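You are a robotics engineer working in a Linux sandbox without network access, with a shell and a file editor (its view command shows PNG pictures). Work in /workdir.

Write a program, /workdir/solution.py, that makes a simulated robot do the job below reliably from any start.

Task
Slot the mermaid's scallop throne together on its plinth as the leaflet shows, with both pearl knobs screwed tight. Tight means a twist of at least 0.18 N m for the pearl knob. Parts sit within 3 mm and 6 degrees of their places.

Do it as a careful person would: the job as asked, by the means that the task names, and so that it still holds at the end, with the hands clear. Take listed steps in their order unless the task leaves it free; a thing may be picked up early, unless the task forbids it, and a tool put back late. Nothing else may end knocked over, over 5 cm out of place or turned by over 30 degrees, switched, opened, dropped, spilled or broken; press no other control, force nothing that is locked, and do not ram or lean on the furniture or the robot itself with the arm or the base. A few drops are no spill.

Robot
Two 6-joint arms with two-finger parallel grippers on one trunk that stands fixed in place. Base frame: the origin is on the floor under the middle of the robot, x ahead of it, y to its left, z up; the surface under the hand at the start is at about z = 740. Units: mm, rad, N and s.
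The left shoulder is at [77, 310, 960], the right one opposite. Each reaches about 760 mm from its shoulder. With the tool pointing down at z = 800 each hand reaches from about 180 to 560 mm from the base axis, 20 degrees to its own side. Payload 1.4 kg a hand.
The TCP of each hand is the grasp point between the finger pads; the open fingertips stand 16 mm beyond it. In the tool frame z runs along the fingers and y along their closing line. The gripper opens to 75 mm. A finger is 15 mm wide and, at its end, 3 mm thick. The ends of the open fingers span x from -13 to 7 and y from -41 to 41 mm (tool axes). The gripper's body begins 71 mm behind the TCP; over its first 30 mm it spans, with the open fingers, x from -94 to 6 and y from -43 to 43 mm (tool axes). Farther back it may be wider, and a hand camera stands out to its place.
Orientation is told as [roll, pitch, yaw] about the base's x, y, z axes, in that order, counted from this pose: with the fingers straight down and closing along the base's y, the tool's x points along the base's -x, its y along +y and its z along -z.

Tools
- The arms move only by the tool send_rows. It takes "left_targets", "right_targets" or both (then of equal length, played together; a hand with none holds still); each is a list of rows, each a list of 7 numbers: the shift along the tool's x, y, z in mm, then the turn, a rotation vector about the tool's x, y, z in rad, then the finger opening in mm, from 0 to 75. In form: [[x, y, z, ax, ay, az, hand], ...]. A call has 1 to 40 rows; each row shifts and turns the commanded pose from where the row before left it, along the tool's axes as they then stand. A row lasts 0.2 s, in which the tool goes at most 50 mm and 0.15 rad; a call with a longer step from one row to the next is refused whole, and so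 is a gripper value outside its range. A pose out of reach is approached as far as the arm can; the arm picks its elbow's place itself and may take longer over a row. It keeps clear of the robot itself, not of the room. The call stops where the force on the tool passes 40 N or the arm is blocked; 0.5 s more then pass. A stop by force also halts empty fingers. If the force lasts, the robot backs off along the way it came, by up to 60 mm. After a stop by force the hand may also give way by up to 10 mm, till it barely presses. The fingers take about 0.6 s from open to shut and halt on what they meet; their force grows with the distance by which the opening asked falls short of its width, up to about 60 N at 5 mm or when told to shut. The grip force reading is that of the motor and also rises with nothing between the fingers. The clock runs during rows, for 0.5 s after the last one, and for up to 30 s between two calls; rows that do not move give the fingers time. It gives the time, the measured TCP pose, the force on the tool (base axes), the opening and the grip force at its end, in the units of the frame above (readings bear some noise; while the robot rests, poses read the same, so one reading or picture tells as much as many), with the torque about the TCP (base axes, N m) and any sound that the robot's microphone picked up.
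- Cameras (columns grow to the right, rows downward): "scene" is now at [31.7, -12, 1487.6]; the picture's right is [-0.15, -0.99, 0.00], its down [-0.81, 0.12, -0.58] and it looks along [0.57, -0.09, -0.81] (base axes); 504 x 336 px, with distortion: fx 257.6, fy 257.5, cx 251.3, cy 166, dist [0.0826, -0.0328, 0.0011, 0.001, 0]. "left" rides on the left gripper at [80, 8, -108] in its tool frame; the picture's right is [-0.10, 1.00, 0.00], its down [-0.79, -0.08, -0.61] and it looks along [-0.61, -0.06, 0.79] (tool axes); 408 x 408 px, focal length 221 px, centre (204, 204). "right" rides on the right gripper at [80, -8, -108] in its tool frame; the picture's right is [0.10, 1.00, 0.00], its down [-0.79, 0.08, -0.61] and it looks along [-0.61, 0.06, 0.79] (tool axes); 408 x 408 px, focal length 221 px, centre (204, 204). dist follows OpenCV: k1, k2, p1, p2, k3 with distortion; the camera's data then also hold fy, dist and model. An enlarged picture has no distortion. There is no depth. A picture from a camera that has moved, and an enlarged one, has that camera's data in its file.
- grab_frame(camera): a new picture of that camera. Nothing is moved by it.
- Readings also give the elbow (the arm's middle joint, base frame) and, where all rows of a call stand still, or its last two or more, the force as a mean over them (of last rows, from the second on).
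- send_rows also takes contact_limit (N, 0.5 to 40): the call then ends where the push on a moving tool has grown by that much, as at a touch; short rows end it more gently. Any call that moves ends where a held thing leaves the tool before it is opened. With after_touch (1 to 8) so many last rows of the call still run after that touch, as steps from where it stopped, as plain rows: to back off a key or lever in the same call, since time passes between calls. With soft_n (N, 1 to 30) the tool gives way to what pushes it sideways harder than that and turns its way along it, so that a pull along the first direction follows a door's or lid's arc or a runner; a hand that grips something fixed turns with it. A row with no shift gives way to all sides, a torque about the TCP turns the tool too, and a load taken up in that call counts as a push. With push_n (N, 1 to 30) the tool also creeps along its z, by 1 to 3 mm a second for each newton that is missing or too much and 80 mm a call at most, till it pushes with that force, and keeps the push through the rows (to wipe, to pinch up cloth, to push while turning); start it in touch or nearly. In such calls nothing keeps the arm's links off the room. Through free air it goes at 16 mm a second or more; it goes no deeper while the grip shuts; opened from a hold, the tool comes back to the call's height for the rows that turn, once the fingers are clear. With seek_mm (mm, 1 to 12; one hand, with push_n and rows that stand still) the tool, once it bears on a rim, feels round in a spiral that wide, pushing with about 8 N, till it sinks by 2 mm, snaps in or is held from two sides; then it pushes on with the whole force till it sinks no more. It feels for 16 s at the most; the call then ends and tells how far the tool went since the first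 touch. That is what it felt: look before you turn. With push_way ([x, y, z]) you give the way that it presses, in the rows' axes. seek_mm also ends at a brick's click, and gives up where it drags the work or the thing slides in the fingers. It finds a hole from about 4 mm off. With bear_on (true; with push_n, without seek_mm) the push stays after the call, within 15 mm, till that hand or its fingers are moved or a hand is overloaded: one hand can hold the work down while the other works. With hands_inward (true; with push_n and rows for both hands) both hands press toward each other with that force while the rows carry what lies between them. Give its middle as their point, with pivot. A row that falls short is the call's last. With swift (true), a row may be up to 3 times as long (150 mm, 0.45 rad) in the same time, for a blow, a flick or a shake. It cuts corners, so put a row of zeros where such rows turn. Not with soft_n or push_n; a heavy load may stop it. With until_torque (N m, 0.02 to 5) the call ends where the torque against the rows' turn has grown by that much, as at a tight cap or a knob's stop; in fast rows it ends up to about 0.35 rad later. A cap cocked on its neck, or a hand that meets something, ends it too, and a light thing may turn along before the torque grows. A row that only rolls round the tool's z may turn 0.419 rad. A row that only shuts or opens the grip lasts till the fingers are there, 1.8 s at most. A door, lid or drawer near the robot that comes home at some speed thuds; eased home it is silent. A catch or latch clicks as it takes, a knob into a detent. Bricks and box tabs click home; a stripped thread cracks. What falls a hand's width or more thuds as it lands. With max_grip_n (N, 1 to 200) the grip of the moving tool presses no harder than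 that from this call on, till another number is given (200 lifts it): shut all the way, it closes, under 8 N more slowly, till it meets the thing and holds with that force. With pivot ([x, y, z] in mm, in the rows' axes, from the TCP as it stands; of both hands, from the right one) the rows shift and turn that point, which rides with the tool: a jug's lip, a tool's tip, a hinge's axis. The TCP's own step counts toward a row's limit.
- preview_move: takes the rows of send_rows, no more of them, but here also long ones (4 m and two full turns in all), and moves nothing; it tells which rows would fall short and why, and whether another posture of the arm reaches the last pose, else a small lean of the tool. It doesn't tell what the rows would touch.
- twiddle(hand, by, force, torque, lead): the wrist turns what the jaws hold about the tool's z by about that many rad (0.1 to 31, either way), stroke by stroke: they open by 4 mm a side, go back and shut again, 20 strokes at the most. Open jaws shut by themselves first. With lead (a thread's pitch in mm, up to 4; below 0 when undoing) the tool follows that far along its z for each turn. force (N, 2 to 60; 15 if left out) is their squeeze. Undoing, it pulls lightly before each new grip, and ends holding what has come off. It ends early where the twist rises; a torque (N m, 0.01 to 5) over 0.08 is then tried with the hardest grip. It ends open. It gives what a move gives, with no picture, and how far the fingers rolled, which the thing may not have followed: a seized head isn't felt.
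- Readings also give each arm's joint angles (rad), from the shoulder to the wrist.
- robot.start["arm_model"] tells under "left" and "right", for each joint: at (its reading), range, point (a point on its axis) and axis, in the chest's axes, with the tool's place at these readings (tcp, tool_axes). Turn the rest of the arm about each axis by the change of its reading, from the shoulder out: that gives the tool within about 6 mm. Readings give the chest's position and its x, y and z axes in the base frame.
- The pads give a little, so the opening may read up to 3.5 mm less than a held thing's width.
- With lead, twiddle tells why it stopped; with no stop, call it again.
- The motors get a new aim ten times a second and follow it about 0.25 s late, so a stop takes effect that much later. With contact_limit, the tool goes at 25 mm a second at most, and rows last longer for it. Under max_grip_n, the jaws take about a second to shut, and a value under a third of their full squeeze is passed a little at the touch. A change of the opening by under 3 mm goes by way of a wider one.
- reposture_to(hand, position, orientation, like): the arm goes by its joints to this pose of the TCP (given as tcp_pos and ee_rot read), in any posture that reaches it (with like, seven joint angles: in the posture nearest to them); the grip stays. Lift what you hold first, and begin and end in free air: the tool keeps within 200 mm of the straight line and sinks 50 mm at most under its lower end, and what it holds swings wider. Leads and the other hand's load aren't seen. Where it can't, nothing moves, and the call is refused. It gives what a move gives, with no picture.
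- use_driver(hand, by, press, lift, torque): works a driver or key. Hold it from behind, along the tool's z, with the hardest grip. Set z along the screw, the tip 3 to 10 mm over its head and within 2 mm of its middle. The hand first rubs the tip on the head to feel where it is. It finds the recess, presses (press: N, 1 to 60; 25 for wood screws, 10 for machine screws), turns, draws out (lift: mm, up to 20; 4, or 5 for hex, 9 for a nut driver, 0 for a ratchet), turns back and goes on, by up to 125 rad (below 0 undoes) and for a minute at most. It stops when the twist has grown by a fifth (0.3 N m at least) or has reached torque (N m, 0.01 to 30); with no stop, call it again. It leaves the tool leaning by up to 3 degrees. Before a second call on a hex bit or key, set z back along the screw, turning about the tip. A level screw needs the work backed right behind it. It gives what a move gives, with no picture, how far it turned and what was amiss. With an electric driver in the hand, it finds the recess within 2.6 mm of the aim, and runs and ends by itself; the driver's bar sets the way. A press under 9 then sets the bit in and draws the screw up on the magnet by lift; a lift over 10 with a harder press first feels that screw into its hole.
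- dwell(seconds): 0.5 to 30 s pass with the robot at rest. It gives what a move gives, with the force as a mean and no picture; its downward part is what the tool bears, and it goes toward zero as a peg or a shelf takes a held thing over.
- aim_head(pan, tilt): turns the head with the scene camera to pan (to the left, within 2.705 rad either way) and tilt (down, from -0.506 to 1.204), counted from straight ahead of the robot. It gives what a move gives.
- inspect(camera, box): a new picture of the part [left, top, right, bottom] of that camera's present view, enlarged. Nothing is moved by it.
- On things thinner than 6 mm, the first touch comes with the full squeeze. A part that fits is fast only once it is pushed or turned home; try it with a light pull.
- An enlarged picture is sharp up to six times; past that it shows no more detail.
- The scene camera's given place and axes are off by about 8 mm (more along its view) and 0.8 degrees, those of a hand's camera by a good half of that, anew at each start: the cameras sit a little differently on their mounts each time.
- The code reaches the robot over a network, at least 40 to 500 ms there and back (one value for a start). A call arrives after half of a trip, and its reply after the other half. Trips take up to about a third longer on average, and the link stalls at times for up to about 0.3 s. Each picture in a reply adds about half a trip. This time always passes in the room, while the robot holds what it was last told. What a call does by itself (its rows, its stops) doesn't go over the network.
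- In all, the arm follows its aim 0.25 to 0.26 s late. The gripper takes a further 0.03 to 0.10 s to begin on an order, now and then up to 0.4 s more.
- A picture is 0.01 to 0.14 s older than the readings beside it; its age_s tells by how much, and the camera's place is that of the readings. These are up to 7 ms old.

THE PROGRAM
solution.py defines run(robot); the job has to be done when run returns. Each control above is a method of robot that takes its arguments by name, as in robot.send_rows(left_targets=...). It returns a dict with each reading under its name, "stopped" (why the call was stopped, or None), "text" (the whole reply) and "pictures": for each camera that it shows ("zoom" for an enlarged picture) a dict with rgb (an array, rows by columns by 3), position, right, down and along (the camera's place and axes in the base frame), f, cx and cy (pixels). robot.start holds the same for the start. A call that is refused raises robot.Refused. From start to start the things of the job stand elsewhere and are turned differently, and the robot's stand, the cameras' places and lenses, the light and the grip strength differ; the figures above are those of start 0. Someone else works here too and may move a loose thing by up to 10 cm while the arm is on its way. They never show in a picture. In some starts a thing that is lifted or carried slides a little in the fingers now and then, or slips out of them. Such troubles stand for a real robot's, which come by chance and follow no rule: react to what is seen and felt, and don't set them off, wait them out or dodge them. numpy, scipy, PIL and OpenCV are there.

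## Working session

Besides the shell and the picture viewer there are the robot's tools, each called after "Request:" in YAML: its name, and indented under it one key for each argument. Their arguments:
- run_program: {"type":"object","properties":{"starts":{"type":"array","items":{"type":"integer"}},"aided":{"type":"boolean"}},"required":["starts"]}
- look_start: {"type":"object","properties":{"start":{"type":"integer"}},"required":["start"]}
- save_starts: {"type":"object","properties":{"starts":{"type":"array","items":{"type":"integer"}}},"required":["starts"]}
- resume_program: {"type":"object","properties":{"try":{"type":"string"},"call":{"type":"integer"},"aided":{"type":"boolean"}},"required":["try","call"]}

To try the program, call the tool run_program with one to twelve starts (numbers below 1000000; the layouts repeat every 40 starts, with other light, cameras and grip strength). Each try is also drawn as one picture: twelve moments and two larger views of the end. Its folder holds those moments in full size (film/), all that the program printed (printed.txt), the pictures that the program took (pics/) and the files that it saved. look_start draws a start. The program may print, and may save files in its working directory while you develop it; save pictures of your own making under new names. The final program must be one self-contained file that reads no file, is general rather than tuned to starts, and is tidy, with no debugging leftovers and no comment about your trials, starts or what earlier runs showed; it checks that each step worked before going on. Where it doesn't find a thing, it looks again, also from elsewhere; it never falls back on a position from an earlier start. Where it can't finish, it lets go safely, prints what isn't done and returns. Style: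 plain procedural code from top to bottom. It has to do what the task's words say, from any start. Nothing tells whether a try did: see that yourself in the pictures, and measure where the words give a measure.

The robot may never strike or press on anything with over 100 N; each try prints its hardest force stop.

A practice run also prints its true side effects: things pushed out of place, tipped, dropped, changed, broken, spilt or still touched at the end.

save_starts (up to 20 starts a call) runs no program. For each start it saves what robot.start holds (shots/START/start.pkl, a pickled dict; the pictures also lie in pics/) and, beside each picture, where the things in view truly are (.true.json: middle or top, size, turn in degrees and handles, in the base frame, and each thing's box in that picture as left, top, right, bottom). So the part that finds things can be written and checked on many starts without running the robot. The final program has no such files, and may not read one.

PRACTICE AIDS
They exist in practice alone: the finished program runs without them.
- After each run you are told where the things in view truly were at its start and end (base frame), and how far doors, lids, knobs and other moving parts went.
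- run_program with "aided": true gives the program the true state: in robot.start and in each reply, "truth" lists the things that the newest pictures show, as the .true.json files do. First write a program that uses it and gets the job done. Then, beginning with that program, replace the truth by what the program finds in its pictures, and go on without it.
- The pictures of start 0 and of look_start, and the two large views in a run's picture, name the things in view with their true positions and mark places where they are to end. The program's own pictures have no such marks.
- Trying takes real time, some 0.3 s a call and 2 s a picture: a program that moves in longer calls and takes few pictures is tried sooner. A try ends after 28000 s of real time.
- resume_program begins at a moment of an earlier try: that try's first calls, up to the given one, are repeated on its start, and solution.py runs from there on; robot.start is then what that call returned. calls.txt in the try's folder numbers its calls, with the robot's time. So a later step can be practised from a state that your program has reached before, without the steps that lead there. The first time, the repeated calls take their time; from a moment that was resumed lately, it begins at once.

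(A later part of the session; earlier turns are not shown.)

```bash
cd /workdir; cat src/i_plan.py src/j_handle.py
```

```text
# ---------------------------------------------------------------- how things are held and where they go

PAD = 8.
RIBS = (('purple 1', 3), ('purple 2', -3), ('orange 1', 2), ('orange 2', -2), ('yellow 1', 1), ('yellow 2', -1), ('pink 1', 0))
IN_PLATE_RACK = {name: frame(0, y, 8) for name, y in zip(('rail 1', 'rail 2', 'panel 1', 'panel 2'), ROWS)}
IN_RIB_RACK = {name: frame(x, y, 22.3, pitch=2 * (name != 'pink 1')) for name, x, y in (
    ('purple 1', -75, -63), ('orange 2', -75, -21), ('pink 1', -75, 21), ('orange 1', -75, 63),
    ('yellow 2', 25, -63), ('purple 2', 25, 21), ('yellow 1', 25, 63))}
KNOBS = ('knob 1', 'knob 2')

# The places on the plinth, in the leaflet's order; a part fits each of its places in any of the ways listed.
PLACES = {'panel 1': [frame(-45, 0, 10, yaw=yaw) for yaw in (90, -90)],
          'panel 2': [frame(45, 0, 10, yaw=yaw) for yaw in (90, -90)],
          'rail 1': [frame(0, 28, 50, yaw=yaw) for yaw in (0, 180)],
          'rail 2': [frame(0, -28, 50, yaw=yaw) for yaw in (0, 180)],
          'seat': [frame(z=80)],
          **{name: [frame(*post, 87, yaw=yaw) for yaw in range(0, 360, 20)] for name, post in zip(KNOBS, POSTS)},
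          **{name: [frame(21 * k, 40, 103, yaw=yaw) for yaw, fits in ((0, k >= 0), (180, k <= 0)) if fits] for name, k in RIBS},
          'cushion': [frame(0, -8, 87, yaw=yaw) for yaw in (0, 180)]}


def pinches(x, y, z, tilts, yaws=(0, 180)):
    """Poses of the tool with the middle of its pads at a point."""
    return [frame(x, y, z, pitch=tilt, yaw=yaw) @ DOWN @ frame(z=-PAD) for tilt in tilts for yaw in yaws]


def tilt_of(pose):
    return np.degrees(np.arccos(np.clip(-np.array(pose)[..., 2, 2], -1, 1)))


GRIPS = dict(panel=pinches(0, 0, 59, range(-30, 31, 10)), rail=pinches(0, 0, 21, range(-30, 31, 10)),
             seat=pinches(0, 40, 18, range(-20, 21, 10)), knob=pinches(0, 0, 11.5, (0,), range(0, 360, 15)),
             cushion=pinches(0, 0, 13, (0, -15, 15)),
             **{colour: pinches(x + 2 * np.sin(np.radians(lean)), 0, z + 2, range(-40, 41, 5))
                for colour, (x, z, _, _, lean) in HEADS.items()})
FAR_GRIPS = dict(knob=GRIPS['knob'] + pinches(0, 0, 13, (25, 15, -15, -25, -35), range(0, 360, 15)),
                 cushion=[grip for x in (0, -22, 22) for grip in pinches(x, 0, 13, (15, 0, -15, -25, -35, -45))])
HANDLES = {'plinth': pinches(*POSTS[0], 56, (0, -15, -25, -35), range(0, 360, 15)),
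           'yellow 2': pinches(13, 0, 48, range(-30, 31, 15)), 'pink 1': pinches(0, 0, 52, range(-30, 31, 15)),
           'rail 1': GRIPS['rail']}
THICKNESS = dict(seat=22, knob=26, cushion=54)
OPENINGS = dict(seat=44, knob=48, cushion=75)


def kind_of(name):
    return THINGS[name]['kind']


def later(name):
    return list(PLACES)[list(PLACES).index(name) + 1:]


def places_of(name):
    """A part's places on the plinth; those on the seat go by where the seat has come to lie."""
    if THINGS['seat']['on'] == 'plinth' and name in later(KNOBS[-1]):
        return [THINGS['seat']['pose'] @ inv(PLACES['seat'][0]) @ goal for goal in PLACES[name]]
    return PLACES[name]


def thickness(name):
    return THICKNESS.get(kind_of(name), 6)


def open_for(name):
    return OPENINGS.get(kind_of(name), 20)


def jaws_room(pose, opening, room):
    """How clear the gripper is at a pose and on its way down to it."""
    form = (claw if opening < 25 else gripper)(round(opening))
    return min(over_table(form, pose) + 3, *[clearance(form, frame(z=rise) @ pose, room, 8.) for rise in (0, 20, 45)])


def best_grip(name, grips, goals=(), start=None, room=None):
    """The merit, hand, grip and goal that give the most reach and room at a thing's place and at one of its goals."""
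    start, room = place(name) if start is None else start, room or obstacles(family(name))
    grips, options = np.array(grips), []
    for hand in SIDES:
        near = reach(hand, frame(z=20) @ start @ grips)
        for goal in list(goals) or [None]:
            far = near if goal is None else np.minimum(near, reach(hand, frame(z=30) @ goal @ grips))
            options += [(min(spare, 35) + .02 * spare - tilt_of(grip) ** 2 / 110, hand, grip, goal)
                        for spare, grip in zip(far, grips) if spare > 6]
    best = None
    for merit, hand, grip, goal in sorted(options, key=lambda option: -option[0]):
        if best and merit < best[0]:
            break
        gaps = [jaws_room(start @ grip, open_for(name), room)]
        if goal is not None and gaps[0] > 1:
            gaps.append(jaws_room(goal @ grip, thickness(name) + 7, room))
        merit -= 3 * sum(6 - min(room_left, 6) for room_left in gaps)
        if min(gaps) > 1 and (not best or merit > best[0]):
            best = merit, hand, grip, goal
    return best


# ---------------------------------------------------------------- where to build

@lru_cache
def ground_plan(kind):
    """The corners and the sides of a shape as seen from above."""
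    hull = ConvexHull(np.vstack(SHAPES[kind]['solids'])[:, :2])
    return np.c_[hull.points[hull.vertices], np.zeros(len(hull.vertices)), np.ones(len(hull.vertices))].T, hull.equations


def apart(name, poses, other_name, other_pose):
    """The gap on the table between a thing at each of the poses and another thing."""
    (corners, sides), (other_corners, other_sides) = ground_plan(kind_of(name)), ground_plan(kind_of(other_name))
    poses = inv(other_pose) @ np.array(poses)
    return np.maximum((other_sides @ (poses @ corners)[..., (0, 1, 3), :]).min(-1).max(-1),
                      (sides @ (np.linalg.inv(poses) @ other_corners)[..., (0, 1, 3), :]).min(-1).max(-1))


def beyond_table(name, poses):
    return (ROBOT['table'] @ (np.array(poses) @ ground_plan(kind_of(name))[0])[..., (0, 1, 3), :]).max((-1, -2))


def on_table(*skip):
    return [name for name, thing in THINGS.items() if thing['on'] is None and name not in skip]


def slide_path(start, goal, count=6):
    """A board's poses from start to goal; it goes sideways and turns where it is nearest to the robot."""
    (x, y), turn = (goal - start)[:2, 3], wrap(heading(goal) - heading(start))
    shares = np.arange(1, count + 1) / count
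    ahead, aside = (1 - (1 - shares) ** 1.4, shares ** 1.5) if x < 0 else (shares ** 1.4, 1 - (1 - shares) ** 1.5)
    return [frame(x * a, y * b) @ start @ frame(yaw=turn * b) for a, b in zip(ahead, aside)]


def cramp(name, paths, others):
    """By how many mm a board's paths come too near to other things, given with their poses."""
    worst = np.zeros(len(paths))
    for other_name, pose in others:
        wanted = np.minimum(apart(name, place(name), other_name, pose) + (-3, 0, 3, 6, 9, 12), 18)
        worst = np.maximum(worst, (wanted - apart(name, paths, other_name, pose)).max(-1))
    return worst


def ease(hand, poses, grips):
    """How comfortable each grip is on a thing at each of the poses."""
    spare = reach(hand, np.array(poses)[:, None] @ np.array(grips))
    return (np.minimum(spare, 40) - tilt_of(grips) ** 2 / 110).astype(np.float32)


def merits(plinths, racks, names):
    """For each pair of places of the plinth and the rib rack, the comfort of the hardest step."""
    worst = np.full((len(plinths), len(racks)), 40, np.float32)
    for name in names:
        grips, best = GRIPS[kind_of(name)], np.full_like(worst, -999)
        if name in IN_RIB_RACK:
            room = [obstacle(form_of(rib), place(rib)) for rib in later(name) if rib in IN_RIB_RACK]
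            grips = [grip for grip in grips if jaws_room(place(name) @ grip, open_for(name), room) > 2]
        for hand in SIDES:
            there = np.max([ease(hand, frame(z=30) @ plinths @ goal, grips) for goal in PLACES[name][:2]], 0)
            if name in IN_RIB_RACK:
                here = ease(hand, frame(z=20) @ racks @ IN_RIB_RACK[name], grips)
            else:
                here = ease(hand, [frame(z=20) @ place(name)], grips) + (999 if kind_of(name) in FAR_GRIPS else 10)
            for k in range(len(grips)):
                np.maximum(best, np.minimum(there[:, k, None], here[:, k]), out=best)
        worst = np.minimum(worst, best)
    return worst


def choices(name, goals, fixed):
    """Those of a board's goals that lie on the table and have a way to them, their paths and their costs."""
    start = place(name)
    goals = np.array([start] + goals)
    goals = goals[beyond_table(name, goals) < max(30, beyond_table(name, start) + 1)]
    paths = np.array([slide_path(start, goal) for goal in goals])
    costs = 2 * cramp(name, paths, [(other_name, place(other_name)) for other_name in fixed])
    costs += np.minimum(2 * cramp(name, paths, [('cushion', place('cushion'))]), 12)
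    costs[0] = -4
    costs += .15 * beyond_table(name, goals).clip(0) + np.array([gap(start, goal) for goal in goals]) @ (.03, .1)
    return goals[costs < 30], paths[costs < 30], costs[costs < 30]


def plan_places():
    """Where to draw the rib rack and then the plinth, so that the arms reach all that they have to."""
    x, y, yaw = *place('rib rack')[:2, 3], heading(place('rib rack'))
    fixed = on_table('rib rack', 'plinth', 'cushion', *KNOBS)
    racks, _, rack_costs = choices('rib rack', [frame(x - near, y + left, TABLE, yaw=yaw + turn) for near in range(15, 196, 15)
                                                for left in range(-150, 76, 15) for turn in range(-24, 37, 12)], fixed + ['plinth'])
    plinths, paths, costs = choices('plinth', [frame(x, y, TABLE, yaw=yaw) for x in range(290, 510, 12)
                                               for y in range(-240, 40, 12) for yaw in range(-120, -39, 10)], fixed)
    score = merits(plinths, racks, PLACES) - costs[:, None] - rack_costs
    best = -np.inf, None, None
    for k in np.argsort(-score.max(0)):
        better = np.nonzero(score[:, k] > best[0])[0]
        if len(better):
            total = score[better, k] - 2 * cramp('plinth', paths[better], [('rib rack', racks[k])])
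            best = max(best, (total.max(), plinths[better[total.argmax()]], racks[k]), key=lambda plan: plan[0])
    return best


def way_home():
    """A place near the rib rack's first one from which the last rib can still be taken."""
    home = ROBOT['rack home']
    goals = [frame(x, y) @ home @ frame(yaw=turn) for x in range(-32, 1, 8) for y in range(-24, 25, 8)
             for turn in range(-20, 21, 5) if np.hypot(x, y) < 33]
    goals, _, costs = choices('rib rack', goals, on_table('rib rack', 'cushion'))
    away = np.array([gap(home, goal) for goal in goals])
    score = merits(place('plinth')[None], goals, ['pink 1'])[0].clip(None, 22) - costs - away @ (.2, .2) - 999 * (away[:, 0] > 33)
    return goals[score.argmax()]


# ---------------------------------------------------------------- taking things up and moving them about the table

def approach(hand, name, grip_pose):
    """Brings the open fingers round a thing, which is found anew from just above."""
    holder, kind = THINGS[name]['on'], kind_of(name)
    park(other(hand))
    ARMS[hand]['opening'] = open_for(name)
    rise = np.vstack(form_of(name)['solids'])[:, 2].max() - grip_pose[2, 3] + 42
    travel(hand, frame(z=rise) @ place(name) @ grip_pose)
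    if holder:
        remeasure(name, study(hand, holder, surround(holder, 10)), (3, .5, .3, 2, 2, 1))
    elif name in BOARDS:
        study(hand, name, surround(name, 15))
    else:
        boards = [board for board in BOARDS if THINGS[board]['on'] is None]
        sight(hand, boards, surround(name, 250))
        if not remeasure(name, [hand_view(hand, surround(name, 25))], ON_TABLE[:5] + (10 * (kind != 'knob'),), 18):
            raise Trouble(f'the {name} is not where it was')
    pose = place(name) @ grip_pose
    glide(hand, frame(z=rise - 22) @ pose)
    settle(hand, frame(z=rise - 26) @ pose, 2.5, 2)
    glide(hand, pose, 6)
    settle(hand, pose)
    if gap(tool_pose(hand), pose)[0] > 5:
        raise Trouble(f'the fingers do not get round the {name}')


def holds(hand, name):
    return -4 < width(hand) - thickness(name) < 2.5


def take(hand, name, grip_pose):
    """Grips a thing and lifts it clear of its holder."""
    approach(hand, name, grip_pose)
    grip(hand, 0)
    if not holds(hand, name):
        raise Trouble(f'the grip on the {name} failed')
    slid = to_step(inv(tool_pose(hand)) @ place(name) @ grip_pose) * (1, 0, 1, 0, 1, 0)
    THINGS[name].update(on=hand, pose=from_step(slid) @ inv(grip_pose))
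    shift(hand, (0, 0, 32), 5)


def bring(hand, name, pose, stride=6., force=(0, 0, 0), point=(0, 0, 0), sag=None):
    """Aims to bring a held thing to a pose, and to press there with a force (N, base axes) at a point of it."""
    aim = nudged(as_read(hand, pose @ inv(THINGS[name]['pose'])), lag(hand) if sag is None else sag)
    play(hand, line(ARMS[hand]['aim'], pressing(hand, aim, np.array(force), carry(pose, point)), stride))
    if not holds(hand, name):
        raise Trouble(f'the {name} has slipped out of the fingers')


def draw_off(hand, opening):
    grip(hand, opening)
    shift(hand, (0, 0, 45), 6)


def let_go(hand, name, holder, sag):
    """Unloads the arm, opens the fingers a little and draws them up off the thing."""
    bring(hand, name, place(name), sag=sag)
    put(name, place(name), holder)
    draw_off(hand, min(thickness(name) + 8, 75))


def drag(name, goal, option, handle):
    """Slides a board to a goal by a handle: a thing that stands in it, or the board's own post."""
    _, hand, grip_pose, _ = option
    approach(hand, handle, grip_pose)
    sag = lag(hand)
    grip(hand, 0)
    if not holds(hand, handle):
        raise Trouble(f'the grip on the {handle} failed')
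    start = place(name)
    held = inv(start) @ tool_pose(hand)
    count = int(max(np.array(gap(start, goal)) / (8, 2.5))) + 2
    tools = [pose @ held for pose in [start] + slide_path(start, goal, count)]
    pull, aims = 7. if name == 'plinth' else 2.5, []
    for k, (before, tool) in enumerate(zip(tools, tools[1:])):
        way = (tool - before)[:3, 3]
        force = pull * min(1, (k + 1) / 3) * way / np.linalg.norm(way)
        aims += line((aims or [ARMS[hand]['aim']])[-1], pressing(hand, nudged(as_read(hand, tool), sag), force, tool[:3, 3]), 20)
    play(hand, aims)
    for _ in range(2):
        shift(hand, between(tool_pose(hand), tools[-1]) * (.8, .8, 0, 0, 0, .8), 5)
    relax(hand)
    put(name, flat(tool_pose(hand) @ inv(held)), None)
    grip(hand, open_for(handle))
    shift(hand, (0, 0, 85), 8)
    find_board(head_view(surround(name, 50)), name)


def find_board(view, name):
    """Finds a board that may have shifted and turned a good deal."""
    hiding, start = [blockers(family(name))], place(name)
    fits = [locate([view], whole(name), start @ frame(yaw=turn), ON_TABLE, hiding, 45, (-3, 0, 3)) for turn in range(-27, 28, 9)]
    pose, shares, _ = max(fits, key=lambda fit: fit[1][0])
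    if shares[0] < .4:
        raise Trouble(f'the {name} is not where it should be')
    put(name, flat(pose), None)


def draw_to(name, goal, handle, slack):
    """Draws a board to within slack (mm, degrees) of a goal."""
    for _ in range(3):
        if (np.array(gap(place(name), goal)) < slack).all():
            return
        relative = inv(place(name)) @ place(handle)
        option = best_grip(handle, HANDLES[handle], [goal @ relative], room=obstacles([handle]))
        if not option:
            raise Trouble(f'no hand can draw the {name}')
        drag(name, goal, option, handle)


def outlook(name, plinth, rack):
    """The obstacles as they will stand when it is a loose thing's turn."""
    earlier = [part for part in PLACES if name in later(part)]
    moved = [(form_of('plinth'), plinth)] + [(form_of(part), plinth @ PLACES[part][0]) for part in earlier]
    moved.append((form_of('rib rack'), place('rib rack')) if name == 'cushion' else (whole('rib rack'), rack))
    return obstacles([*earlier, name, 'plinth', *family('rib rack')]) + [obstacle(*part) for part in moved]


def final_grip(name, start, plinth, room):
    return best_grip(name, GRIPS[kind_of(name)], [plinth @ goal @ leaning(name, goal) for goal in places_of(name)], start, room)


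def leaning(name, goal):
    """The cushion goes down with its front edge first, so that the fingers keep clear of the ribs."""
    if name != 'cushion':
        return np.eye(4)
    front = -goal[1, 1]
    return frame(y=27 * front) @ frame(roll=-12 * front) @ frame(y=-27 * front)


def lies_well(name, pose, plinth, room):
    option = final_grip(name, pose, plinth, room)
    return bool(option) and option[0] > 10


def stow(name, plinth, rack):
    """If need be, moves a loose thing out of the boards' ways, or to where a hand can take it up upright at its turn."""
    start, grips, now, then = place(name), FAR_GRIPS[kind_of(name)], obstacles([name]), outlook(name, plinth, rack)
    swept = [(board, pose) for board, goal in (('plinth', plinth), ('rib rack', rack))
             for pose in slide_path(place(board), goal) if gap(place(board), goal)[0] > 1]
    in_the_way = any(apart(name, start, board, pose) < min(apart(name, start, board, place(board)) - 4, 14) for board, pose in swept)
    if not in_the_way and (swept or lies_well(name, start, plinth, then)):
        return
    spots = np.array([frame(x, y, TABLE) for x in range(240, 600, 20) for y in range(-460, 420, 20)])
    spots = spots[beyond_table(name, spots) < -15]
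    others = swept + [(thing, place(thing)) for thing in on_table(name)] + [('rib rack', ROBOT['rack home'])]
    gaps = np.min([apart(name, spots, *thing) for thing in others], 0).clip(None, 60)
    spare = np.max([reach(hand, spots @ GRIPS['knob'][0]) for hand in SIDES], 0).clip(None, 60)
    order = np.argsort(.04 * np.linalg.norm((spots - start)[:, :3, 3], axis=1) - gaps - .3 * spare)
    option = None
    for k in order[gaps[order] > 12]:
        goals = [spots[k] @ frame(yaw=heading(start) + turn) for turn in (0, 30, -30, 60, -60, 90, -90)]
        goals = [goal for goal in goals if beyond_table(name, goal) < -10 and min(apart(name, goal, *thing) for thing in others) > 18]
        move = goals and best_grip(name, grips, goals, room=now)
        if move and lies_well(name, move[3], plinth, then):
            option = move
            break
        option = option or (in_the_way and move)
    if option:
        _, hand, grip_pose, goal = option
        take(hand, name, grip_pose)
        set_down(hand, name, goal)
    elif in_the_way:
        raise Trouble(f'there is no place for the {name}')


def set_down(hand, name, goal):
    travel(hand, frame(z=35) @ goal @ inv(THINGS[name]['pose']))
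    sight(hand, [board for board in BOARDS if THINGS[board]['on'] is None], carry(goal, block(-250, 250, -250, 250, 0, 50)))
    bring(hand, name, frame(z=10) @ goal)
    sag = lag(hand)
    bring(hand, name, goal, 3, (0, 0, -2.5), sag=sag)
    let_go(hand, name, None, sag)
    put(name, flat(place(name)), None)
```

```bash
cd /workdir; cat src/k_fit.py src/l_start.py src/m_knob.py src/n_job.py; cat main1.py main2.py
```

```text
# ---------------------------------------------------------------- fitting the parts
# The joints are too soft and sticky to hit a slot outright. So a part goes in tilted: its lowest corner lands in the
# opening, is pushed against the opening's sides, and only then is the part set upright and pressed home.

def gauge(hand, name, goal):
    """Measures a held part against the plinth and what stands on it."""
    solids = np.vstack(form_of(name)['solids'])
    box = block(*np.c_[np.minimum(solids.min(0) - 15, (-70, -55, 0)), np.maximum(solids.max(0) + 10, (70, 55, 0))].ravel())
    points = np.vstack([carry(pose, box) for pose in (place(name), place('plinth') @ goal)])
    from_head = spot('plinth', points)
    from_hand, seen = sight(hand, ['plinth'], points)
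    if in_hand(hand, name, [from_hand, from_head] if seen else [from_hand]).max() < .35:
        raise Trouble(f'the {name} is not seen in the fingers')
    if not seen:
        pose, shares, _ = locate([from_head], form_of(name), place(name), (2, 2, 1.5, .7, .7, .7), [blockers([name])], 8)
        if shares[0] > .5:
            learn_error(hand, pose @ inv(THINGS[name]['pose']))


def tilted(point, to, roll=0., pitch=0., yaw=0.):
    """A part's pose, from its place, that is turned and has a point of it at another."""
    return frame(*to, roll, pitch, yaw) @ frame(*-np.array(point, float))


def corner_stages(half, foot, depth, pitch, push, x, y):
    """For a foot that goes into a closed slot, with its corner at the signs x and y first."""
    point, corner = (half * x, 3 * y, foot), np.array([(half + .4) * x, 3.4 * y, foot + depth])

    def pose(along, across, z, share=1.):
        return tilted(point, corner - (along * x, across * y, -z), -8 * y * share, pitch * x * share)

    return point, [(pose(4.5, 3.4, 0), (0, 0, -2), None), (pose(4.5, 0, -1), (0, 2.5 * y, -2), 5),
                   (pose(0, 0, -4), (push * x, 1.2 * y, -2), 5), (pose(0, 0, -7, 0), (x, y, -3), 4)]


def rail_stages(x, y):
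    """For a rail, which drops into the panels' notches and is then slid to and fro till its own notches catch."""
    point = (0, 3 * y, 0)
    return point, [(tilted(point, (-2 * x, 0, 30), -8 * y), (0, 0, -3), None),
                   (tilted(point, (-2 * x, 3.4 * y, 29), -8 * y), (0, 2 * y, -3), 12),
                   (tilted(point, (-2 * x, 3 * y, 15)), (0, 0, -2), 6),
                   *[(tilted(point, (5 * way, 3 * y, 13)), (3 * way, 0, -4), None) for way in (x, -x, x, -x)],
                   (tilted(point, (0, 3 * y, 4)), (0, 0, -2), 8)]


def seat_stages(x):
    """For the seat, whose holes catch on the front of the posts' tips."""
    point, rise = (0, POSTS[0][1], 0), POST_TOP - 80
    return point, [(tilted(point, (0, point[1] - 3, rise), 8), (0, 0, -2), None),
                   (tilted(point, (0, point[1], rise - 1), 8), (.8 * x, 2.5, -2), 5),
                   (tilted(point, (0, point[1], rise - 3), 6), (-.8 * x, 2, -2), 5),
                   (tilted(point, (0, point[1], rise - 8)), (0, .5, -2), 4)]


def knob_stages(x):
    """For a knob, whose bore catches on the side of the post's tip."""
    point, rise = (0, 0, 0), POST_TOP - 87
    return point, [(tilted(point, (-4 * x, 0, rise + .5), 0, -10 * x), (0, 0, -2), None),
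                   (tilted(point, (x, 0, rise - 1), 0, -10 * x), (2 * x, 0, -2), 9),
                   (tilted(point, (0, 0, rise - 4)), (.5 * x, 0, -3), 3.5)]


def ways_in(name, goal):
    """The ways to fit a part: each a point of it, and stages of pose, force at that point and allowed miss."""
    kind, signs = kind_of(name), list(product((-1, 1), (-1, 1)))
    if kind == 'panel':
        return [corner_stages(45, 0, 10, 3, 3, x, y) for x, y in signs]
    if kind == 'rail':
        return [rail_stages(x, -np.sign(goal[1, 3] * goal[1, 1])) for x in (-1, 1)]
    if kind in ('seat', 'knob'):
        return [(seat_stages if kind == 'seat' else knob_stages)(x) for x in (-1, 1)]
    return [corner_stages(6, -TENON, TENON, 5, 2, x, y) for x, y in signs if x < 0 or kind == 'pink']


def comfort(hand, name, goal, way, room):
    tools = [place('plinth') @ goal @ pose @ inv(THINGS[name]['pose']) for pose, _, _ in way[1]]
    return (min(reach(hand, [frame(z=15) @ tool for tool in tools]).min(), 30)
            + 4 * min(clearance(claw(6), tool, room, 6.) for tool in tools))


def miss_of(name, goal):
    """The shift (mm) and the turn (degrees) of a part from its place."""
    step = to_step(inv(place('plinth') @ goal) @ place(name))
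    return step[:3], np.degrees(step[3:])


def wiggle(hand, name, pose, point, sag, push):
    """Presses a part down while rocking it a little."""
    aims = []
    for k, angle in enumerate(np.arange(13) * np.pi / 3):
        size = min(1, (12 - k) / 3)
        rocked = pose @ tilted(point, point, size * np.sin(angle), size * np.cos(angle), .8 * size * np.sin(angle / 2))
        aim = nudged(as_read(hand, rocked @ inv(THINGS[name]['pose'])), sag)
        aims += line((aims or [ARMS[hand]['aim']])[-1], pressing(hand, aim, -push * min(1, (k + 2) / 6) * UP, carry(pose, point)), 10)
    play(hand, aims)


def press_home(hand, name, goal, sag):
    """Presses a part that has entered all the way down; tells whether it got there."""
    wiggle(hand, name, place('plinth') @ goal, (0, 0, -TENON * (name in IN_RIB_RACK)), sag, 6)
    if miss_of(name, goal)[0][2] > 4:
        return False
    gauge(hand, name, goal)
    return miss_of(name, goal)[0][2] < 2 and abs(miss_of(name, goal)[0]).max() < 3


def insert(hand, name, goal, finish):
    """Works a held part into its place, trying one way after the other; returns the arm's sag there."""
    room = obstacles([name])
    ways = sorted(ways_in(name, goal), key=lambda way: -comfort(hand, name, goal, way, room))
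    best = comfort(hand, name, goal, ways[0], room)
    ways = [way for way in ways if comfort(hand, name, goal, way, room) > best - 15]
    travel(hand, frame(z=32) @ place('plinth') @ goal @ ways[0][1][0][0] @ inv(THINGS[name]['pose']))
    gauge(hand, name, goal)
    for point, stages in (ways * 6)[:6]:
        bring(hand, name, frame(z=18) @ place('plinth') @ goal @ stages[0][0])
        bring(hand, name, frame(z=9) @ place('plinth') @ goal @ stages[0][0])
        gauge(hand, name, goal)
        home = place('plinth') @ goal
        for rise in (5, 3.5):
            bring(hand, name, frame(z=rise) @ home @ stages[0][0])
        sag = lag(hand)
        for pose, force, allowed in stages:
            if carry(inv(home) @ place(name), point)[2] > carry(pose, point)[2] - 3:
                bring(hand, name, home @ pose, 3, home[:3, :3] @ force, point, sag)
                x, y, z = carry(inv(home) @ place(name), point) - carry(pose, point)
                if allowed and max(abs(x), abs(y), z - 1) > allowed:
                    break
        else:
            if finish(hand, name, goal, sag):
                return sag
        bring(hand, name, place(name), sag=sag)
        shift(hand, (0, 0, 12 + (stages[0][0] - inv(home) @ place(name))[2, 3]), 4)
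    raise Trouble(f'the {name} does not go in')


def check_place(hand, name, goal):
    """Makes sure that a part that has been let go sits in its place; a hand over it may help to see that."""
    put(name, place('plinth') @ goal, None)
    points = surround(name, 45)
    views = [spot('plinth', points)]
    if hand:
        from_hand, seen = sight(hand, ['plinth'], points)
        views = [from_hand] * seen + views
    put(name, place('plinth') @ goal, 'plinth')
    if not remeasure(name, views, (2, 2, 2, 2, 2, 2)):
        raise Trouble(f'the {name} is not seen in its place')
    shifted, turned = miss_of(name, goal)
    if np.linalg.norm(shifted) > 2.6 or np.linalg.norm(turned) > 5.5:
        raise Trouble(f'the {name} is not quite in its place')


# ---------------------------------------------------------------- the job

def set_up(robot):
    """Calibrates the cameras, finds all things and learns where the hands truly are."""
    ROBOT.update(controls=robot, reply=robot.start)
    for hand in SIDES:
        picture = robot.start['pictures'][hand]
        ARMS[hand] = dict(aim=read_pose(hand), opening=75, sightings=[], mount=camera_mount(hand, picture)[0], lens=picture)
    for hand in SIDES:
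        park(hand)
    act('aim_head', pan=-.15, tilt=1.)
    ROBOT['lens'] = robot.grab_frame(camera='scene')['pictures']['scene']
    ROBOT['head'] = camera_pose(ROBOT['lens'])
    for name in BOARDS:
        THINGS[name] = dict(kind=name, on=None, pose=np.eye(4))
    for holder, parts in (('plate rack', IN_PLATE_RACK), ('rib rack', IN_RIB_RACK)):
        THINGS.update({name: dict(kind=name[:-2], on=holder, pose=pose) for name, pose in parts.items()})
    chart = table_map()
    for name in BOARDS:
        put(name, board_on_map(chart, name)[0], None)
    chart['pose'] = level_head() @ chart['pose']
    THINGS['cushion'] = dict(kind='cushion', on=None, pose=cushion_on_map(chart))
    for name, pose in zip(KNOBS, knobs_on_map(chart)):
        THINGS[name] = dict(kind='knob', on=None, pose=pose)
    note_clutter(chart)
    for hand, name in (('right', 'plinth'), ('left', 'rib rack')):
        middle = place(name)[:3, 3]
        way = outward(hand, middle)
        travel(hand, pointing(middle - 90 * way + 200 * UP, np.degrees(np.arctan2(way[1], way[0])), 20))
        if not sight(hand, [name], surround(name, 40))[1]:
            raise Trouble(f'the {hand} camera does not find the {name}')
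        park(hand)


# ---------------------------------------------------------------- screwing the knobs on

KNOB_GRIP = GRIPS['knob'][0]
FREE_TURNS = 5.3
WIND_UP = 2.6  # degrees, about 0.3 N m beyond the wrist's friction


def stroke_of(hand, name):
    """A knob's place turned to the middle of the wrist's longest stroke, and half of that stroke in degrees."""
    room, goals = obstacles([name]), [PLACES[name][0] @ frame(yaw=-turn) for turn in range(0, 360, 10)]
    tools = [place('plinth') @ goal @ KNOB_GRIP for goal in goals]
    fine = [spare > 16 and clearance(gripper(40), tool, room, 3.) >= 3
            for tool, spare in zip(frame(z=5) @ np.array(tools), reach(hand, frame(z=20) @ np.array(tools)))]
    runs = [(fine[first:] + fine + [False]).index(False) for first in range(len(goals))]
    if max(runs) < 7:
        raise Trouble(f'the {hand} wrist has no room to turn the {name}')
    half = 5 * (max(runs) - 1)
    return goals[np.argmax(runs)] @ frame(yaw=-half), half


def roll(hand, tool, start, end, sag, stride, push=0., **options):
    """Rolls the tool about its axis from start to end degrees, stride degrees a row; tells whether it got there."""
    aims = []
    for angle in np.linspace(start, end, int(abs(end - start) / stride) + 2):
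        pose = tool @ frame(yaw=angle)
        aims.append(pressing(hand, nudged(as_read(hand, pose), sag), -push * UP, pose[:3, 3]))
    return play(hand, line(ARMS[hand]['aim'], aims[0], 6) + aims[1:], **options)


def start_thread(hand, name, goal, sag):
    """Turns a knob that sits on its post's tip by one stroke; tells whether it then withstands a pull."""
    tool, stroke = frame(z=6) @ place('plinth') @ goal @ inv(THINGS[name]['pose']), stroke_of(hand, name)[1]
    roll(hand, tool, 0, stroke, sag, 8, 3)
    low = place(name)
    bring(hand, name, frame(z=3) @ low, 3, (0, 0, 4), sag=sag)
    if place(name)[2, 3] - low[2, 3] < 5:
        return True
    shift(hand, (0, 0, 10))
    return False


def roll_of(hand, tool):
    return wrap(heading(tool) - heading(tool_pose(hand)))


def close_on(hand, name, tool, angle, force):
    """Opens the fingers, rolls them round a knob to an angle and shuts them on it; returns the arm's sag there."""
    grip(hand, 42)
    roll(hand, tool, roll_of(hand, tool), angle, lag(hand) * (.5, .5, .5, 0, 0, 0), 16, swift=True)
    settle(hand, tool @ frame(yaw=angle), 2., 2)
    sag = lag(hand)
    grip(hand, 0, force)
    if not holds(hand, name):
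        raise Trouble(f'the {name} is not on its post')
    return sag


def screw_on(hand, name):
    """Sets a held knob on its post and runs it down till it's just clear of the seat, which one knob alone would tip."""
    THINGS[name]['pose'][:3, :3] = inv(KNOB_GRIP)[:3, :3]
    goal, half = stroke_of(hand, name)
    sag = insert(hand, name, goal, start_thread)
    bring(hand, name, place(name), sag=sag)
    put(name, frame(z=1) @ place('plinth') @ goal, 'plinth')
    tool, degrees = frame(z=2) @ place('plinth') @ goal @ KNOB_GRIP, FREE_TURNS * 360 - half
    count = int(np.ceil(degrees / half / 2))
    for _ in range(count):
        sag = close_on(hand, name, tool, -degrees / count / 2, 10)
        roll(hand, tool, -degrees / count / 2, degrees / count / 2, sag, 16, swift=True)
    draw_off(hand, 42)


def twist_home(hand, name, tool, half):
    """One stroke in small steps with the hardest grip; tells whether the knob withstood the full twist."""
    sag, angle, step, firm = close_on(hand, name, tool, -half, 200), -half, 2.5, 0
    while angle < half - step:
        roll(hand, tool, angle, angle + step, sag, 5)
        angle += step
        wound = -np.degrees(lag(hand)[5])
        firm = firm + 1 if wound > WIND_UP else 0
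        if firm == 2:
            break
        step = np.interp(wound, (1.2, 1.8, WIND_UP), (8, 3, .7))
    relax(hand)
    return firm == 2


def tighten(name):
    """Tightens a knob; the twist shows in how far the soft wrist winds up."""
    hand = best_grip(name, GRIPS['knob'], room=obstacles([name, 'plinth']))[1]
    goal, half = stroke_of(hand, name)
    THINGS[name]['pose'] = goal
    approach(hand, name, KNOB_GRIP)
    for _ in range(6):
        if twist_home(hand, name, frame(z=2) @ place('plinth') @ goal @ KNOB_GRIP, half):
            return draw_off(hand, 42)
        spot('plinth', surround('plinth', 30))
    raise Trouble(f'the {name} does not get tight')


def fit(name):
    """Takes a part from where it is and fits it."""
    option = final_grip(name, place(name), place('plinth'), obstacles([name]))
    if not option:
        raise Trouble(f'no hand can fit the {name}')
    _, hand, grip_pose, goal = option
    goal = inv(place('plinth')) @ goal
    take(hand, name, grip_pose)
    if name in KNOBS:
        return screw_on(hand, name)
    let_go(hand, name, 'plinth', insert(hand, name, goal, press_home))
    check_place(hand, name, goal)


def tighten_knobs():
    """Tightens the knobs in turn, and then measures where that has left the plinth and the seat."""
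    for name in (KNOBS[1], *KNOBS):
        tighten(name)
    check_seat()


def check_seat():
    for hand in SIDES:
        park(hand)
    find_board(head_view(surround('plinth', 50)), 'plinth')
    check_place(None, 'seat', PLACES['seat'][0])
def run(robot):
    try:
        set_up(robot);dump('setup')
        ROBOT['rack home']=place('rib rack')
        sc,P,R=plan_places();print('plan',sc,P[:2,3],heading(P),R[:2,3],heading(R))
        for n in (*KNOBS,'cushion'): stow(n,P,R)
        draw_to('rib rack',R,'yellow 2',(9,5))
        draw_to('plinth',P,'plinth',(9,5))
        stow('cushion',place('plinth'),place('rib rack'))
        dump('drawn')
        for n in list(PLACES)[:5]:
            fit(n);dump(n.replace(' ',''))
    except Trouble as e:
        print('TROUBLE',e);dump('trouble')
def run(robot):
    try:
        undump(robot)
        check_seat()
        for n in list(PLACES)[7:-2]:
            if THINGS[n]['on']!='plinth':
                fit(n);dump(n.replace(' ',''))
    except Trouble as e:
        print('TROUBLE',e);dump('trouble')
```

```bash
cd /workdir; cat dbg.py dev.py ov.py m17.py m15.py; ls runs; nproc
```

```text
# ---- development only
import pickle as _pk, time as _tm, functools as _ft
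from PIL import Image as _Im
np.set_printoptions(precision=1,suppress=True,linewidth=200)
import builtins as _bi, glob as _gl
_LOG=open('log.txt','w',buffering=1)
def print(*a):
    _bi.print(*a,file=_LOG)
    if str(a[0]).startswith(('TROUBLE','==','DONE')): _bi.print(*a)
_N=[0];_T0=_tm.time();_VIEWS=[];_CALLS=[0];_TRUTH={}
def deg6(M):
    s=to_step(M);s[3:]=np.degrees(s[3:]);return s
def _now(): return f"[{ROBOT['reply']['time_s']:.0f}s #{_CALLS[0]}]"
def _draw(view,items,text):
    k=816/view['image'].shape[1] if view['image'].shape[1]<816 else 1
    im=cv2.resize((view['image']*1.3).clip(0,255).astype(np.uint8),None,fx=k,fy=k,interpolation=cv2.INTER_CUBIC)
    for j,name in enumerate(items):
        edges=seen_edges(view,whole(name) if j or name in BOARDS else form_of(name),place(name),blockers(family(name)))
        if len(edges):
            u,_,_,ok=edge_pixels(view,edges,place(name))
            for x,y in ((u[ok]+.5)*k).astype(int): im[y,x]=im[y,x-1]=im[y-1,x]=((255,0,0),(0,255,0))[j%2]
    cv2.putText(im,text,(3,18),0,.6,(255,255,0),2)
    return im
def _save(views,items,text):
    _N[0]+=1
    for i,v in enumerate(views): _Im.fromarray(_draw(v,items,f'{_N[0]} {text}')).save(f'o{_N[0]:03d}_{i}.jpg',quality=85)
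    return f'o{_N[0]}'
_LAST=[None]
_locate=locate
def locate(*a,**k):
    _LAST[0]=r=_locate(*a,**k);return r
def _fit(): return f'share {np.round(_LAST[0][1]*100).astype(int)} sd {_LAST[0][2]}' if _LAST[0] else '-'
class _Counted:
    def __init__(s,r): s.r=r;s.start=r.start;s.Refused=r.Refused
    def __getattr__(s,n):
        def f(**k):
            r=getattr(s.r,n)(**k);_CALLS[0]+=1
            for t in r.get('truth',[]) if k.get('camera')=='scene' else []: _TRUTH.setdefault('new',[]).append(t)
            e=[l for l in r['text'].split('\n') if not l.startswith(('left_','right_','chest','head','time_s')) and 'joints allow' not in l] if n not in('inspect','grab_frame') else []
            if e or r.get('stopped'): print('   >>',_CALLS[0],n,r.get('stopped'),str(e)[:500])
            return r
        return f
_set_up=set_up
def set_up(robot): _set_up(_Counted(robot))
def _wrap(name,after):
    f=globals()[name]
    def g(*a,**k):
        _LAST[0]=None
        try: r=f(*a,**k)
        except Trouble as e:
            print('  FAIL',name,e,_fit());raise
        after(r,*a,**k);return r
    globals()[name]=g
def _before(name,say):
    f=globals()[name]
    def g(*a,**k):
        say(*a,**k);return f(*a,**k)
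    globals()[name]=g
_head_view=head_view
def head_view(p):
    _TRUTH['new']=[];_VIEWS[:]=[_head_view(p)];return _VIEWS[0]
_wrap('spot',lambda r,n,p:print('    spot',n,_fit()[:11],place(n)[:2,3],round(heading(place(n)),1)))
def _sight(r,h,names,p):
    e=arm_error(h,read_pose(h));print('    sight',h,r[1],_fit(),'err',e[:3],np.degrees(e[3:]),'' if r[1] else _save([r[0]],names[:1],'sight'))
_wrap('sight',_sight)
_rem=remeasure
def remeasure(n,views,*a,**k):
    old=place(n);r=_rem(n,views,*a,**k);print('    remeasure',n,r,_fit()[:14],deg6(inv(old)@place(n)),_save(views,[n]+[THINGS[n]['on']]*bool(THINGS[n]['on']),n));return r
_ih=in_hand
def in_hand(h,n,views):
    old=THINGS[n]['pose'];r=_ih(h,n,views);print('    in_hand',n,np.round(r*100),deg6(THINGS[n]['pose']@inv(old)),_save(views,[n,'plinth'],n));return r
_GOAL=[None]
_before('gauge',lambda h,n,g:_GOAL.__setitem__(0,g))
_wrap('gauge',lambda r,h,n,g:print('   gauged',_now(),*miss_of(n,g)))
def _bring(r,h,n,pose,stride=6,force=(0,0,0),point=(0,0,0),sag=None):
    home=place('plinth')@_GOAL[0] if _GOAL[0] is not None else pose
    d=deg6(inv(home)@place(n));want=carry(inv(home)@pose,point);got=carry(inv(home)@place(n),point)
    print('     bring',_CALLS[0],'F',np.array(force)@home[:3,:3],'want',want,'miss',got-want,'ang',d[3:],'lag',lag(h)[:3])
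_wrap('bring',_bring)
_wrap('wiggle',lambda r,h,n,*a:print('     wiggled',*miss_of(n,_GOAL[0])))
_wrap('approach',lambda r,h,n,g:print('   at grip',_now(),deg6(inv(place(n)@g)@tool_pose(h))))
def _take(h,n,g):
    _GOAL[0]=None;print('TAKE',_now(),n,h,'tilt',round(float(tilt_of(g))),'reach',reach(h,[place(n)@g]))
_before('take',_take)
_wrap('take',lambda r,h,n,g:print('   taken',_now(),'width',width(h)))
_wrap('travel',lambda r,h,p:print('    travel',_now(),h,deg6(inv(p)@tool_pose(h))))
_before('drag',lambda n,g,o,hd:print('DRAG',_now(),n,o[1],round(float(tilt_of(o[2]))),'by',deg6(inv(place(n))@g)))
_wrap('drag',lambda r,n,g,o,hd:print('   dragged',_now(),deg6(inv(g)@place(n)),_save(_VIEWS,[n],n)))
_wrap('check_place',lambda r,h,n,g:print('PLACED',_now(),n,*miss_of(n,g),truth_of(n)))
def truth_of(n):
    T=_TRUTH.get('new',[]);P=[t for t in T if 'plinth' in t['name']];key=n.split()[0]
    if not P: return ''
    P=frame(*P[0]['centre'][:2],740,yaw=P[0]['yaw'])
    return [(carry(inv(P),t['centre']),round(wrap(t['yaw']-heading(P))),t['tilt']) for t in T if key in t['name'] and abs(carry(inv(P),t['centre'])[:2]).max()<110]
def dump(tag):
    _pk.dump((THINGS,ARMS,{k:v for k,v in ROBOT.items() if k not in('controls','reply')},{k:v for k,v in SHAPES.items() if 'clutter' in k or k=='wall'},_CALLS[0]),open(f'state_{tag}.pkl','wb'))
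    print('== state',tag,_now(),'real',round(_tm.time()-_T0))
def undump(robot):
    """finds the saved state that belongs to this moment"""
    ROBOT.update(controls=_Counted(robot),reply=robot.start)
    if 'left_tcp_pos' not in robot.start: act('dwell',seconds=.5)
    t=ROBOT['reply']['time_s'];best=None
    for f in sorted(_gl.glob('/workdir/runs/*/state_*.pkl')):
        try:
            st=_pk.load(open(f,'rb'));ts={int(l.split()[0]):float(l.split()[1]) for l in open(f.rsplit('/',1)[0]+'/calls.txt') if l[0].isdigit()}[st[4]]
        except Exception: continue
        d=abs(t-ts)+sum(gap(st[1][h]['aim'],read_pose(h))[0] for h in SIDES)/10
        if not best or d<best[0]: best=d,f,st
    a,b,c,d,n=best[2];_CALLS[0]+=n;THINGS.update(a);ARMS.update(b);ROBOT.update(c);SHAPES.update(d)
    print('== resumed',best[1][14:],round(best[0],1))
"""dev helper: load src pieces into one namespace"""
import glob,pickle,os
os.environ.setdefault('OMP_NUM_THREADS','1')
_src=''.join(open(f).read() for f in sorted(glob.glob('/workdir/src/[a-y]_*.py')))
exec(compile(_src,'/workdir/_all.py','exec'),globals())
open('/workdir/_all.py','w').write(_src)
from PIL import Image
np.set_printoptions(precision=2,suppress=True,linewidth=200)
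def show(ims,out='/workdir/v/a.png',cols=None,width=1600):
    cols=cols or int(np.ceil(np.sqrt(len(ims)*1.4)));cols=min(cols,len(ims))
    h=max(i.shape[0] for i in ims);w=max(i.shape[1] for i in ims);M=np.zeros((h*((len(ims)-1)//cols+1),w*cols,3),np.uint8)
    for k,i in enumerate(ims): M[k//cols*h:,k%cols*w:][:i.shape[0],:i.shape[1]]=i
    if M.shape[1]>width: M=cv2.resize(M,None,fx=width/M.shape[1],fy=width/M.shape[1],interpolation=cv2.INTER_AREA)
    Image.fromarray(M).save(out)
def draw(view,items,k=1.5,text=''):
    im=cv2.resize((view['image']*1.3).clip(0,255).astype(np.uint8),None,fx=k,fy=k,interpolation=cv2.INTER_CUBIC)
    for j,(edges,pose) in enumerate(items):
        if len(edges)==0: continue
        u,_,_,ok=edge_pixels(view,edges,pose)
        for x,y in ((u[ok]+.5)*k).astype(int): im[y,x]=im[y,x-1]=[(255,0,0),(0,255,0),(0,255,255),(255,255,0)][j%4]
    cv2.putText(im,text,(3,14),0,.5,(255,255,0))
    return im
def pose_of(p):
    M=frame(*p['position']);M[:3,:3]=Rotation.from_matrix(np.c_[p['right'],p['down'],p['along']]).as_matrix();return M
def view_of(p): return make_view(p['rgb'],pose_of(p),p['f'],p['cx'],p['cy'])
def deg6(M):
    s=to_step(M);s[3:]=np.degrees(s[3:]);return s
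def load_state(path):
    a,b,c,d,n=pickle.load(open(path,'rb'));THINGS.clear();THINGS.update(a);ARMS.update(b);ROBOT.update(c);SHAPES.update(d)
    r={}
    for h in SIDES:
        M=ARMS[h]['aim'];r[h+'_tcp_pos']=M[:3,3];r[h+'_ee_rot']=Rotation.from_matrix((M@inv(DOWN))[:3,:3]).as_euler('xyz');r[h+'_gripper_width']=ARMS[h]['opening']
    ROBOT['reply']=r
import sys,glob
from dev import *
r=glob.glob(f'/workdir/runs/{int(sys.argv[1]):03d}_*{sys.argv[2]}')[0] if sys.argv[2]!='-' else glob.glob(f'/workdir/runs/{int(sys.argv[1]):03d}_*')[0]
fs=[f for a in sys.argv[3:] for f in sorted(glob.glob(f'{r}/o{int(a):03d}_*.jpg'))]
show([np.array(Image.open(f)) for f in fs],cols=2 if len(fs)<=4 else 3)
from m16 import *
import dev
def fake_take(hand,name,g): print('   take',hand,name,round(float(tilt_of(g))),end='')
def fake_down(hand,name,goal): print(' ->',goal[:2,3],round(heading(goal)));put(name,goal,None)
dev.take=fake_take;dev.set_down=fake_down
import sys
for s in map(int,sys.argv[1:]):
    world(s);ground_plan.cache_clear();t=time.time();sc,P,R=plan_places();home=place('rib rack');print(s,sc,P[:2,3],heading(P),R[:2,3]-home[:2,3],round(heading(R)-heading(home)))
    ROBOT['rack home']=home
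    def st():
      for n in KNOBS+('cushion',):
        try: stow(n,P,R)
        except Trouble as e: print('  !!',e)
    st()
    for n,g,h in(('rib rack',R,'yellow 2'),('plinth',P,'plinth')):
        o=best_grip(h,HANDLES[h],[g@inv(place(n))@place(h)],room=obstacles([h]));print('   drag',n,o and (round(o[0]),o[1],round(float(tilt_of(o[2])))));put(n,g,None)
    print('   dragged');st();out=[]
    for n in PLACES:
        if n=='pink 1': g=way_home();print('   home',gap(home,g),(best_grip(n,HANDLES[n],[g@IN_RIB_RACK[n]]) or [0,0])[:2]);put('rib rack',g,None)
        o=final_grip(n,place(n),P,obstacles([n]))
        if not o or o[0]<18: out.append((n,)+((round(o[0]),o[1][0],round(float(tilt_of(o[2])))) if o else ('NONE',)))
        put(n,P@PLACES[n][0],'plinth')
    print('  ',' '.join(','.join(map(str,o)) for o in out),round(time.time()-t))
from m11 import *
C=pickle.load(open('charts.pkl','rb'));ims=[];W={}
for s,(v,B) in C.items():
    stock()
    for n in B: THINGS[n]['pose']=B[n]
    ROBOT['head']=frame();c=level_head();v['pose']=c@v['pose']
    L=lay.layout(s);t=time.time();K=knobs_on_map(v)
    off=(place('plinth')-L['plinth'])[:2,3]
    print(s,off,[min((((k-t)[:2,3]-off) for t in L['knobs']),key=np.linalg.norm) for k in K[:5]],time.time()-t)
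    for i in(1,2):THINGS[f'knob {i}']=dict(kind='knob',on=None,pose=K[i-1])
    put('cushion',cushion_on_map(v),None)
    note_clutter(v)
    im=(v['image']*1.2).clip(0,255).astype(np.uint8)
    for n in THINGS:
        if 'clutter' in n:
            P=form_of(n)['solids'][0];u=project(v,carry(place(n),P[P[:,2]==0]))[0];cv2.polylines(im,[u.astype(np.int32)],True,(255,0,0) if P[:,2].max()>100 else (0,0,255),2)
    yy,xx=np.mgrid[:440,:820];P=np.stack([780-yy*1.5,520-xx*1.5,1+0*xx],-1);im[abs((P@ROBOT['table'].T).max(-1))<1.5]=(0,255,0)
    ims.append(im);W[s]=(dict(THINGS),dict(SHAPES),ROBOT['table'])
pickle.dump(W,open('worlds.pkl','wb'))
show(ims[:9],cols=3,width=1800)
002_start1
003_start0
004_start0
005_start0
006_start0
007_start0
008_start17
009_start0
010_start0
011_start0
012_start0
012_start1
012_start2
012_start3
012_start4
012_start5
012_start6
012_start7
012_start8
012_start9
013_start0
014_start0
015_start0
016_start0
016_start1
016_start10
016_start7
017_start1
018_start1
019_start1
020_start1
021_start1
022_start1
023_start1
024_start1
025_start1
026_start1
027_start1
2
```

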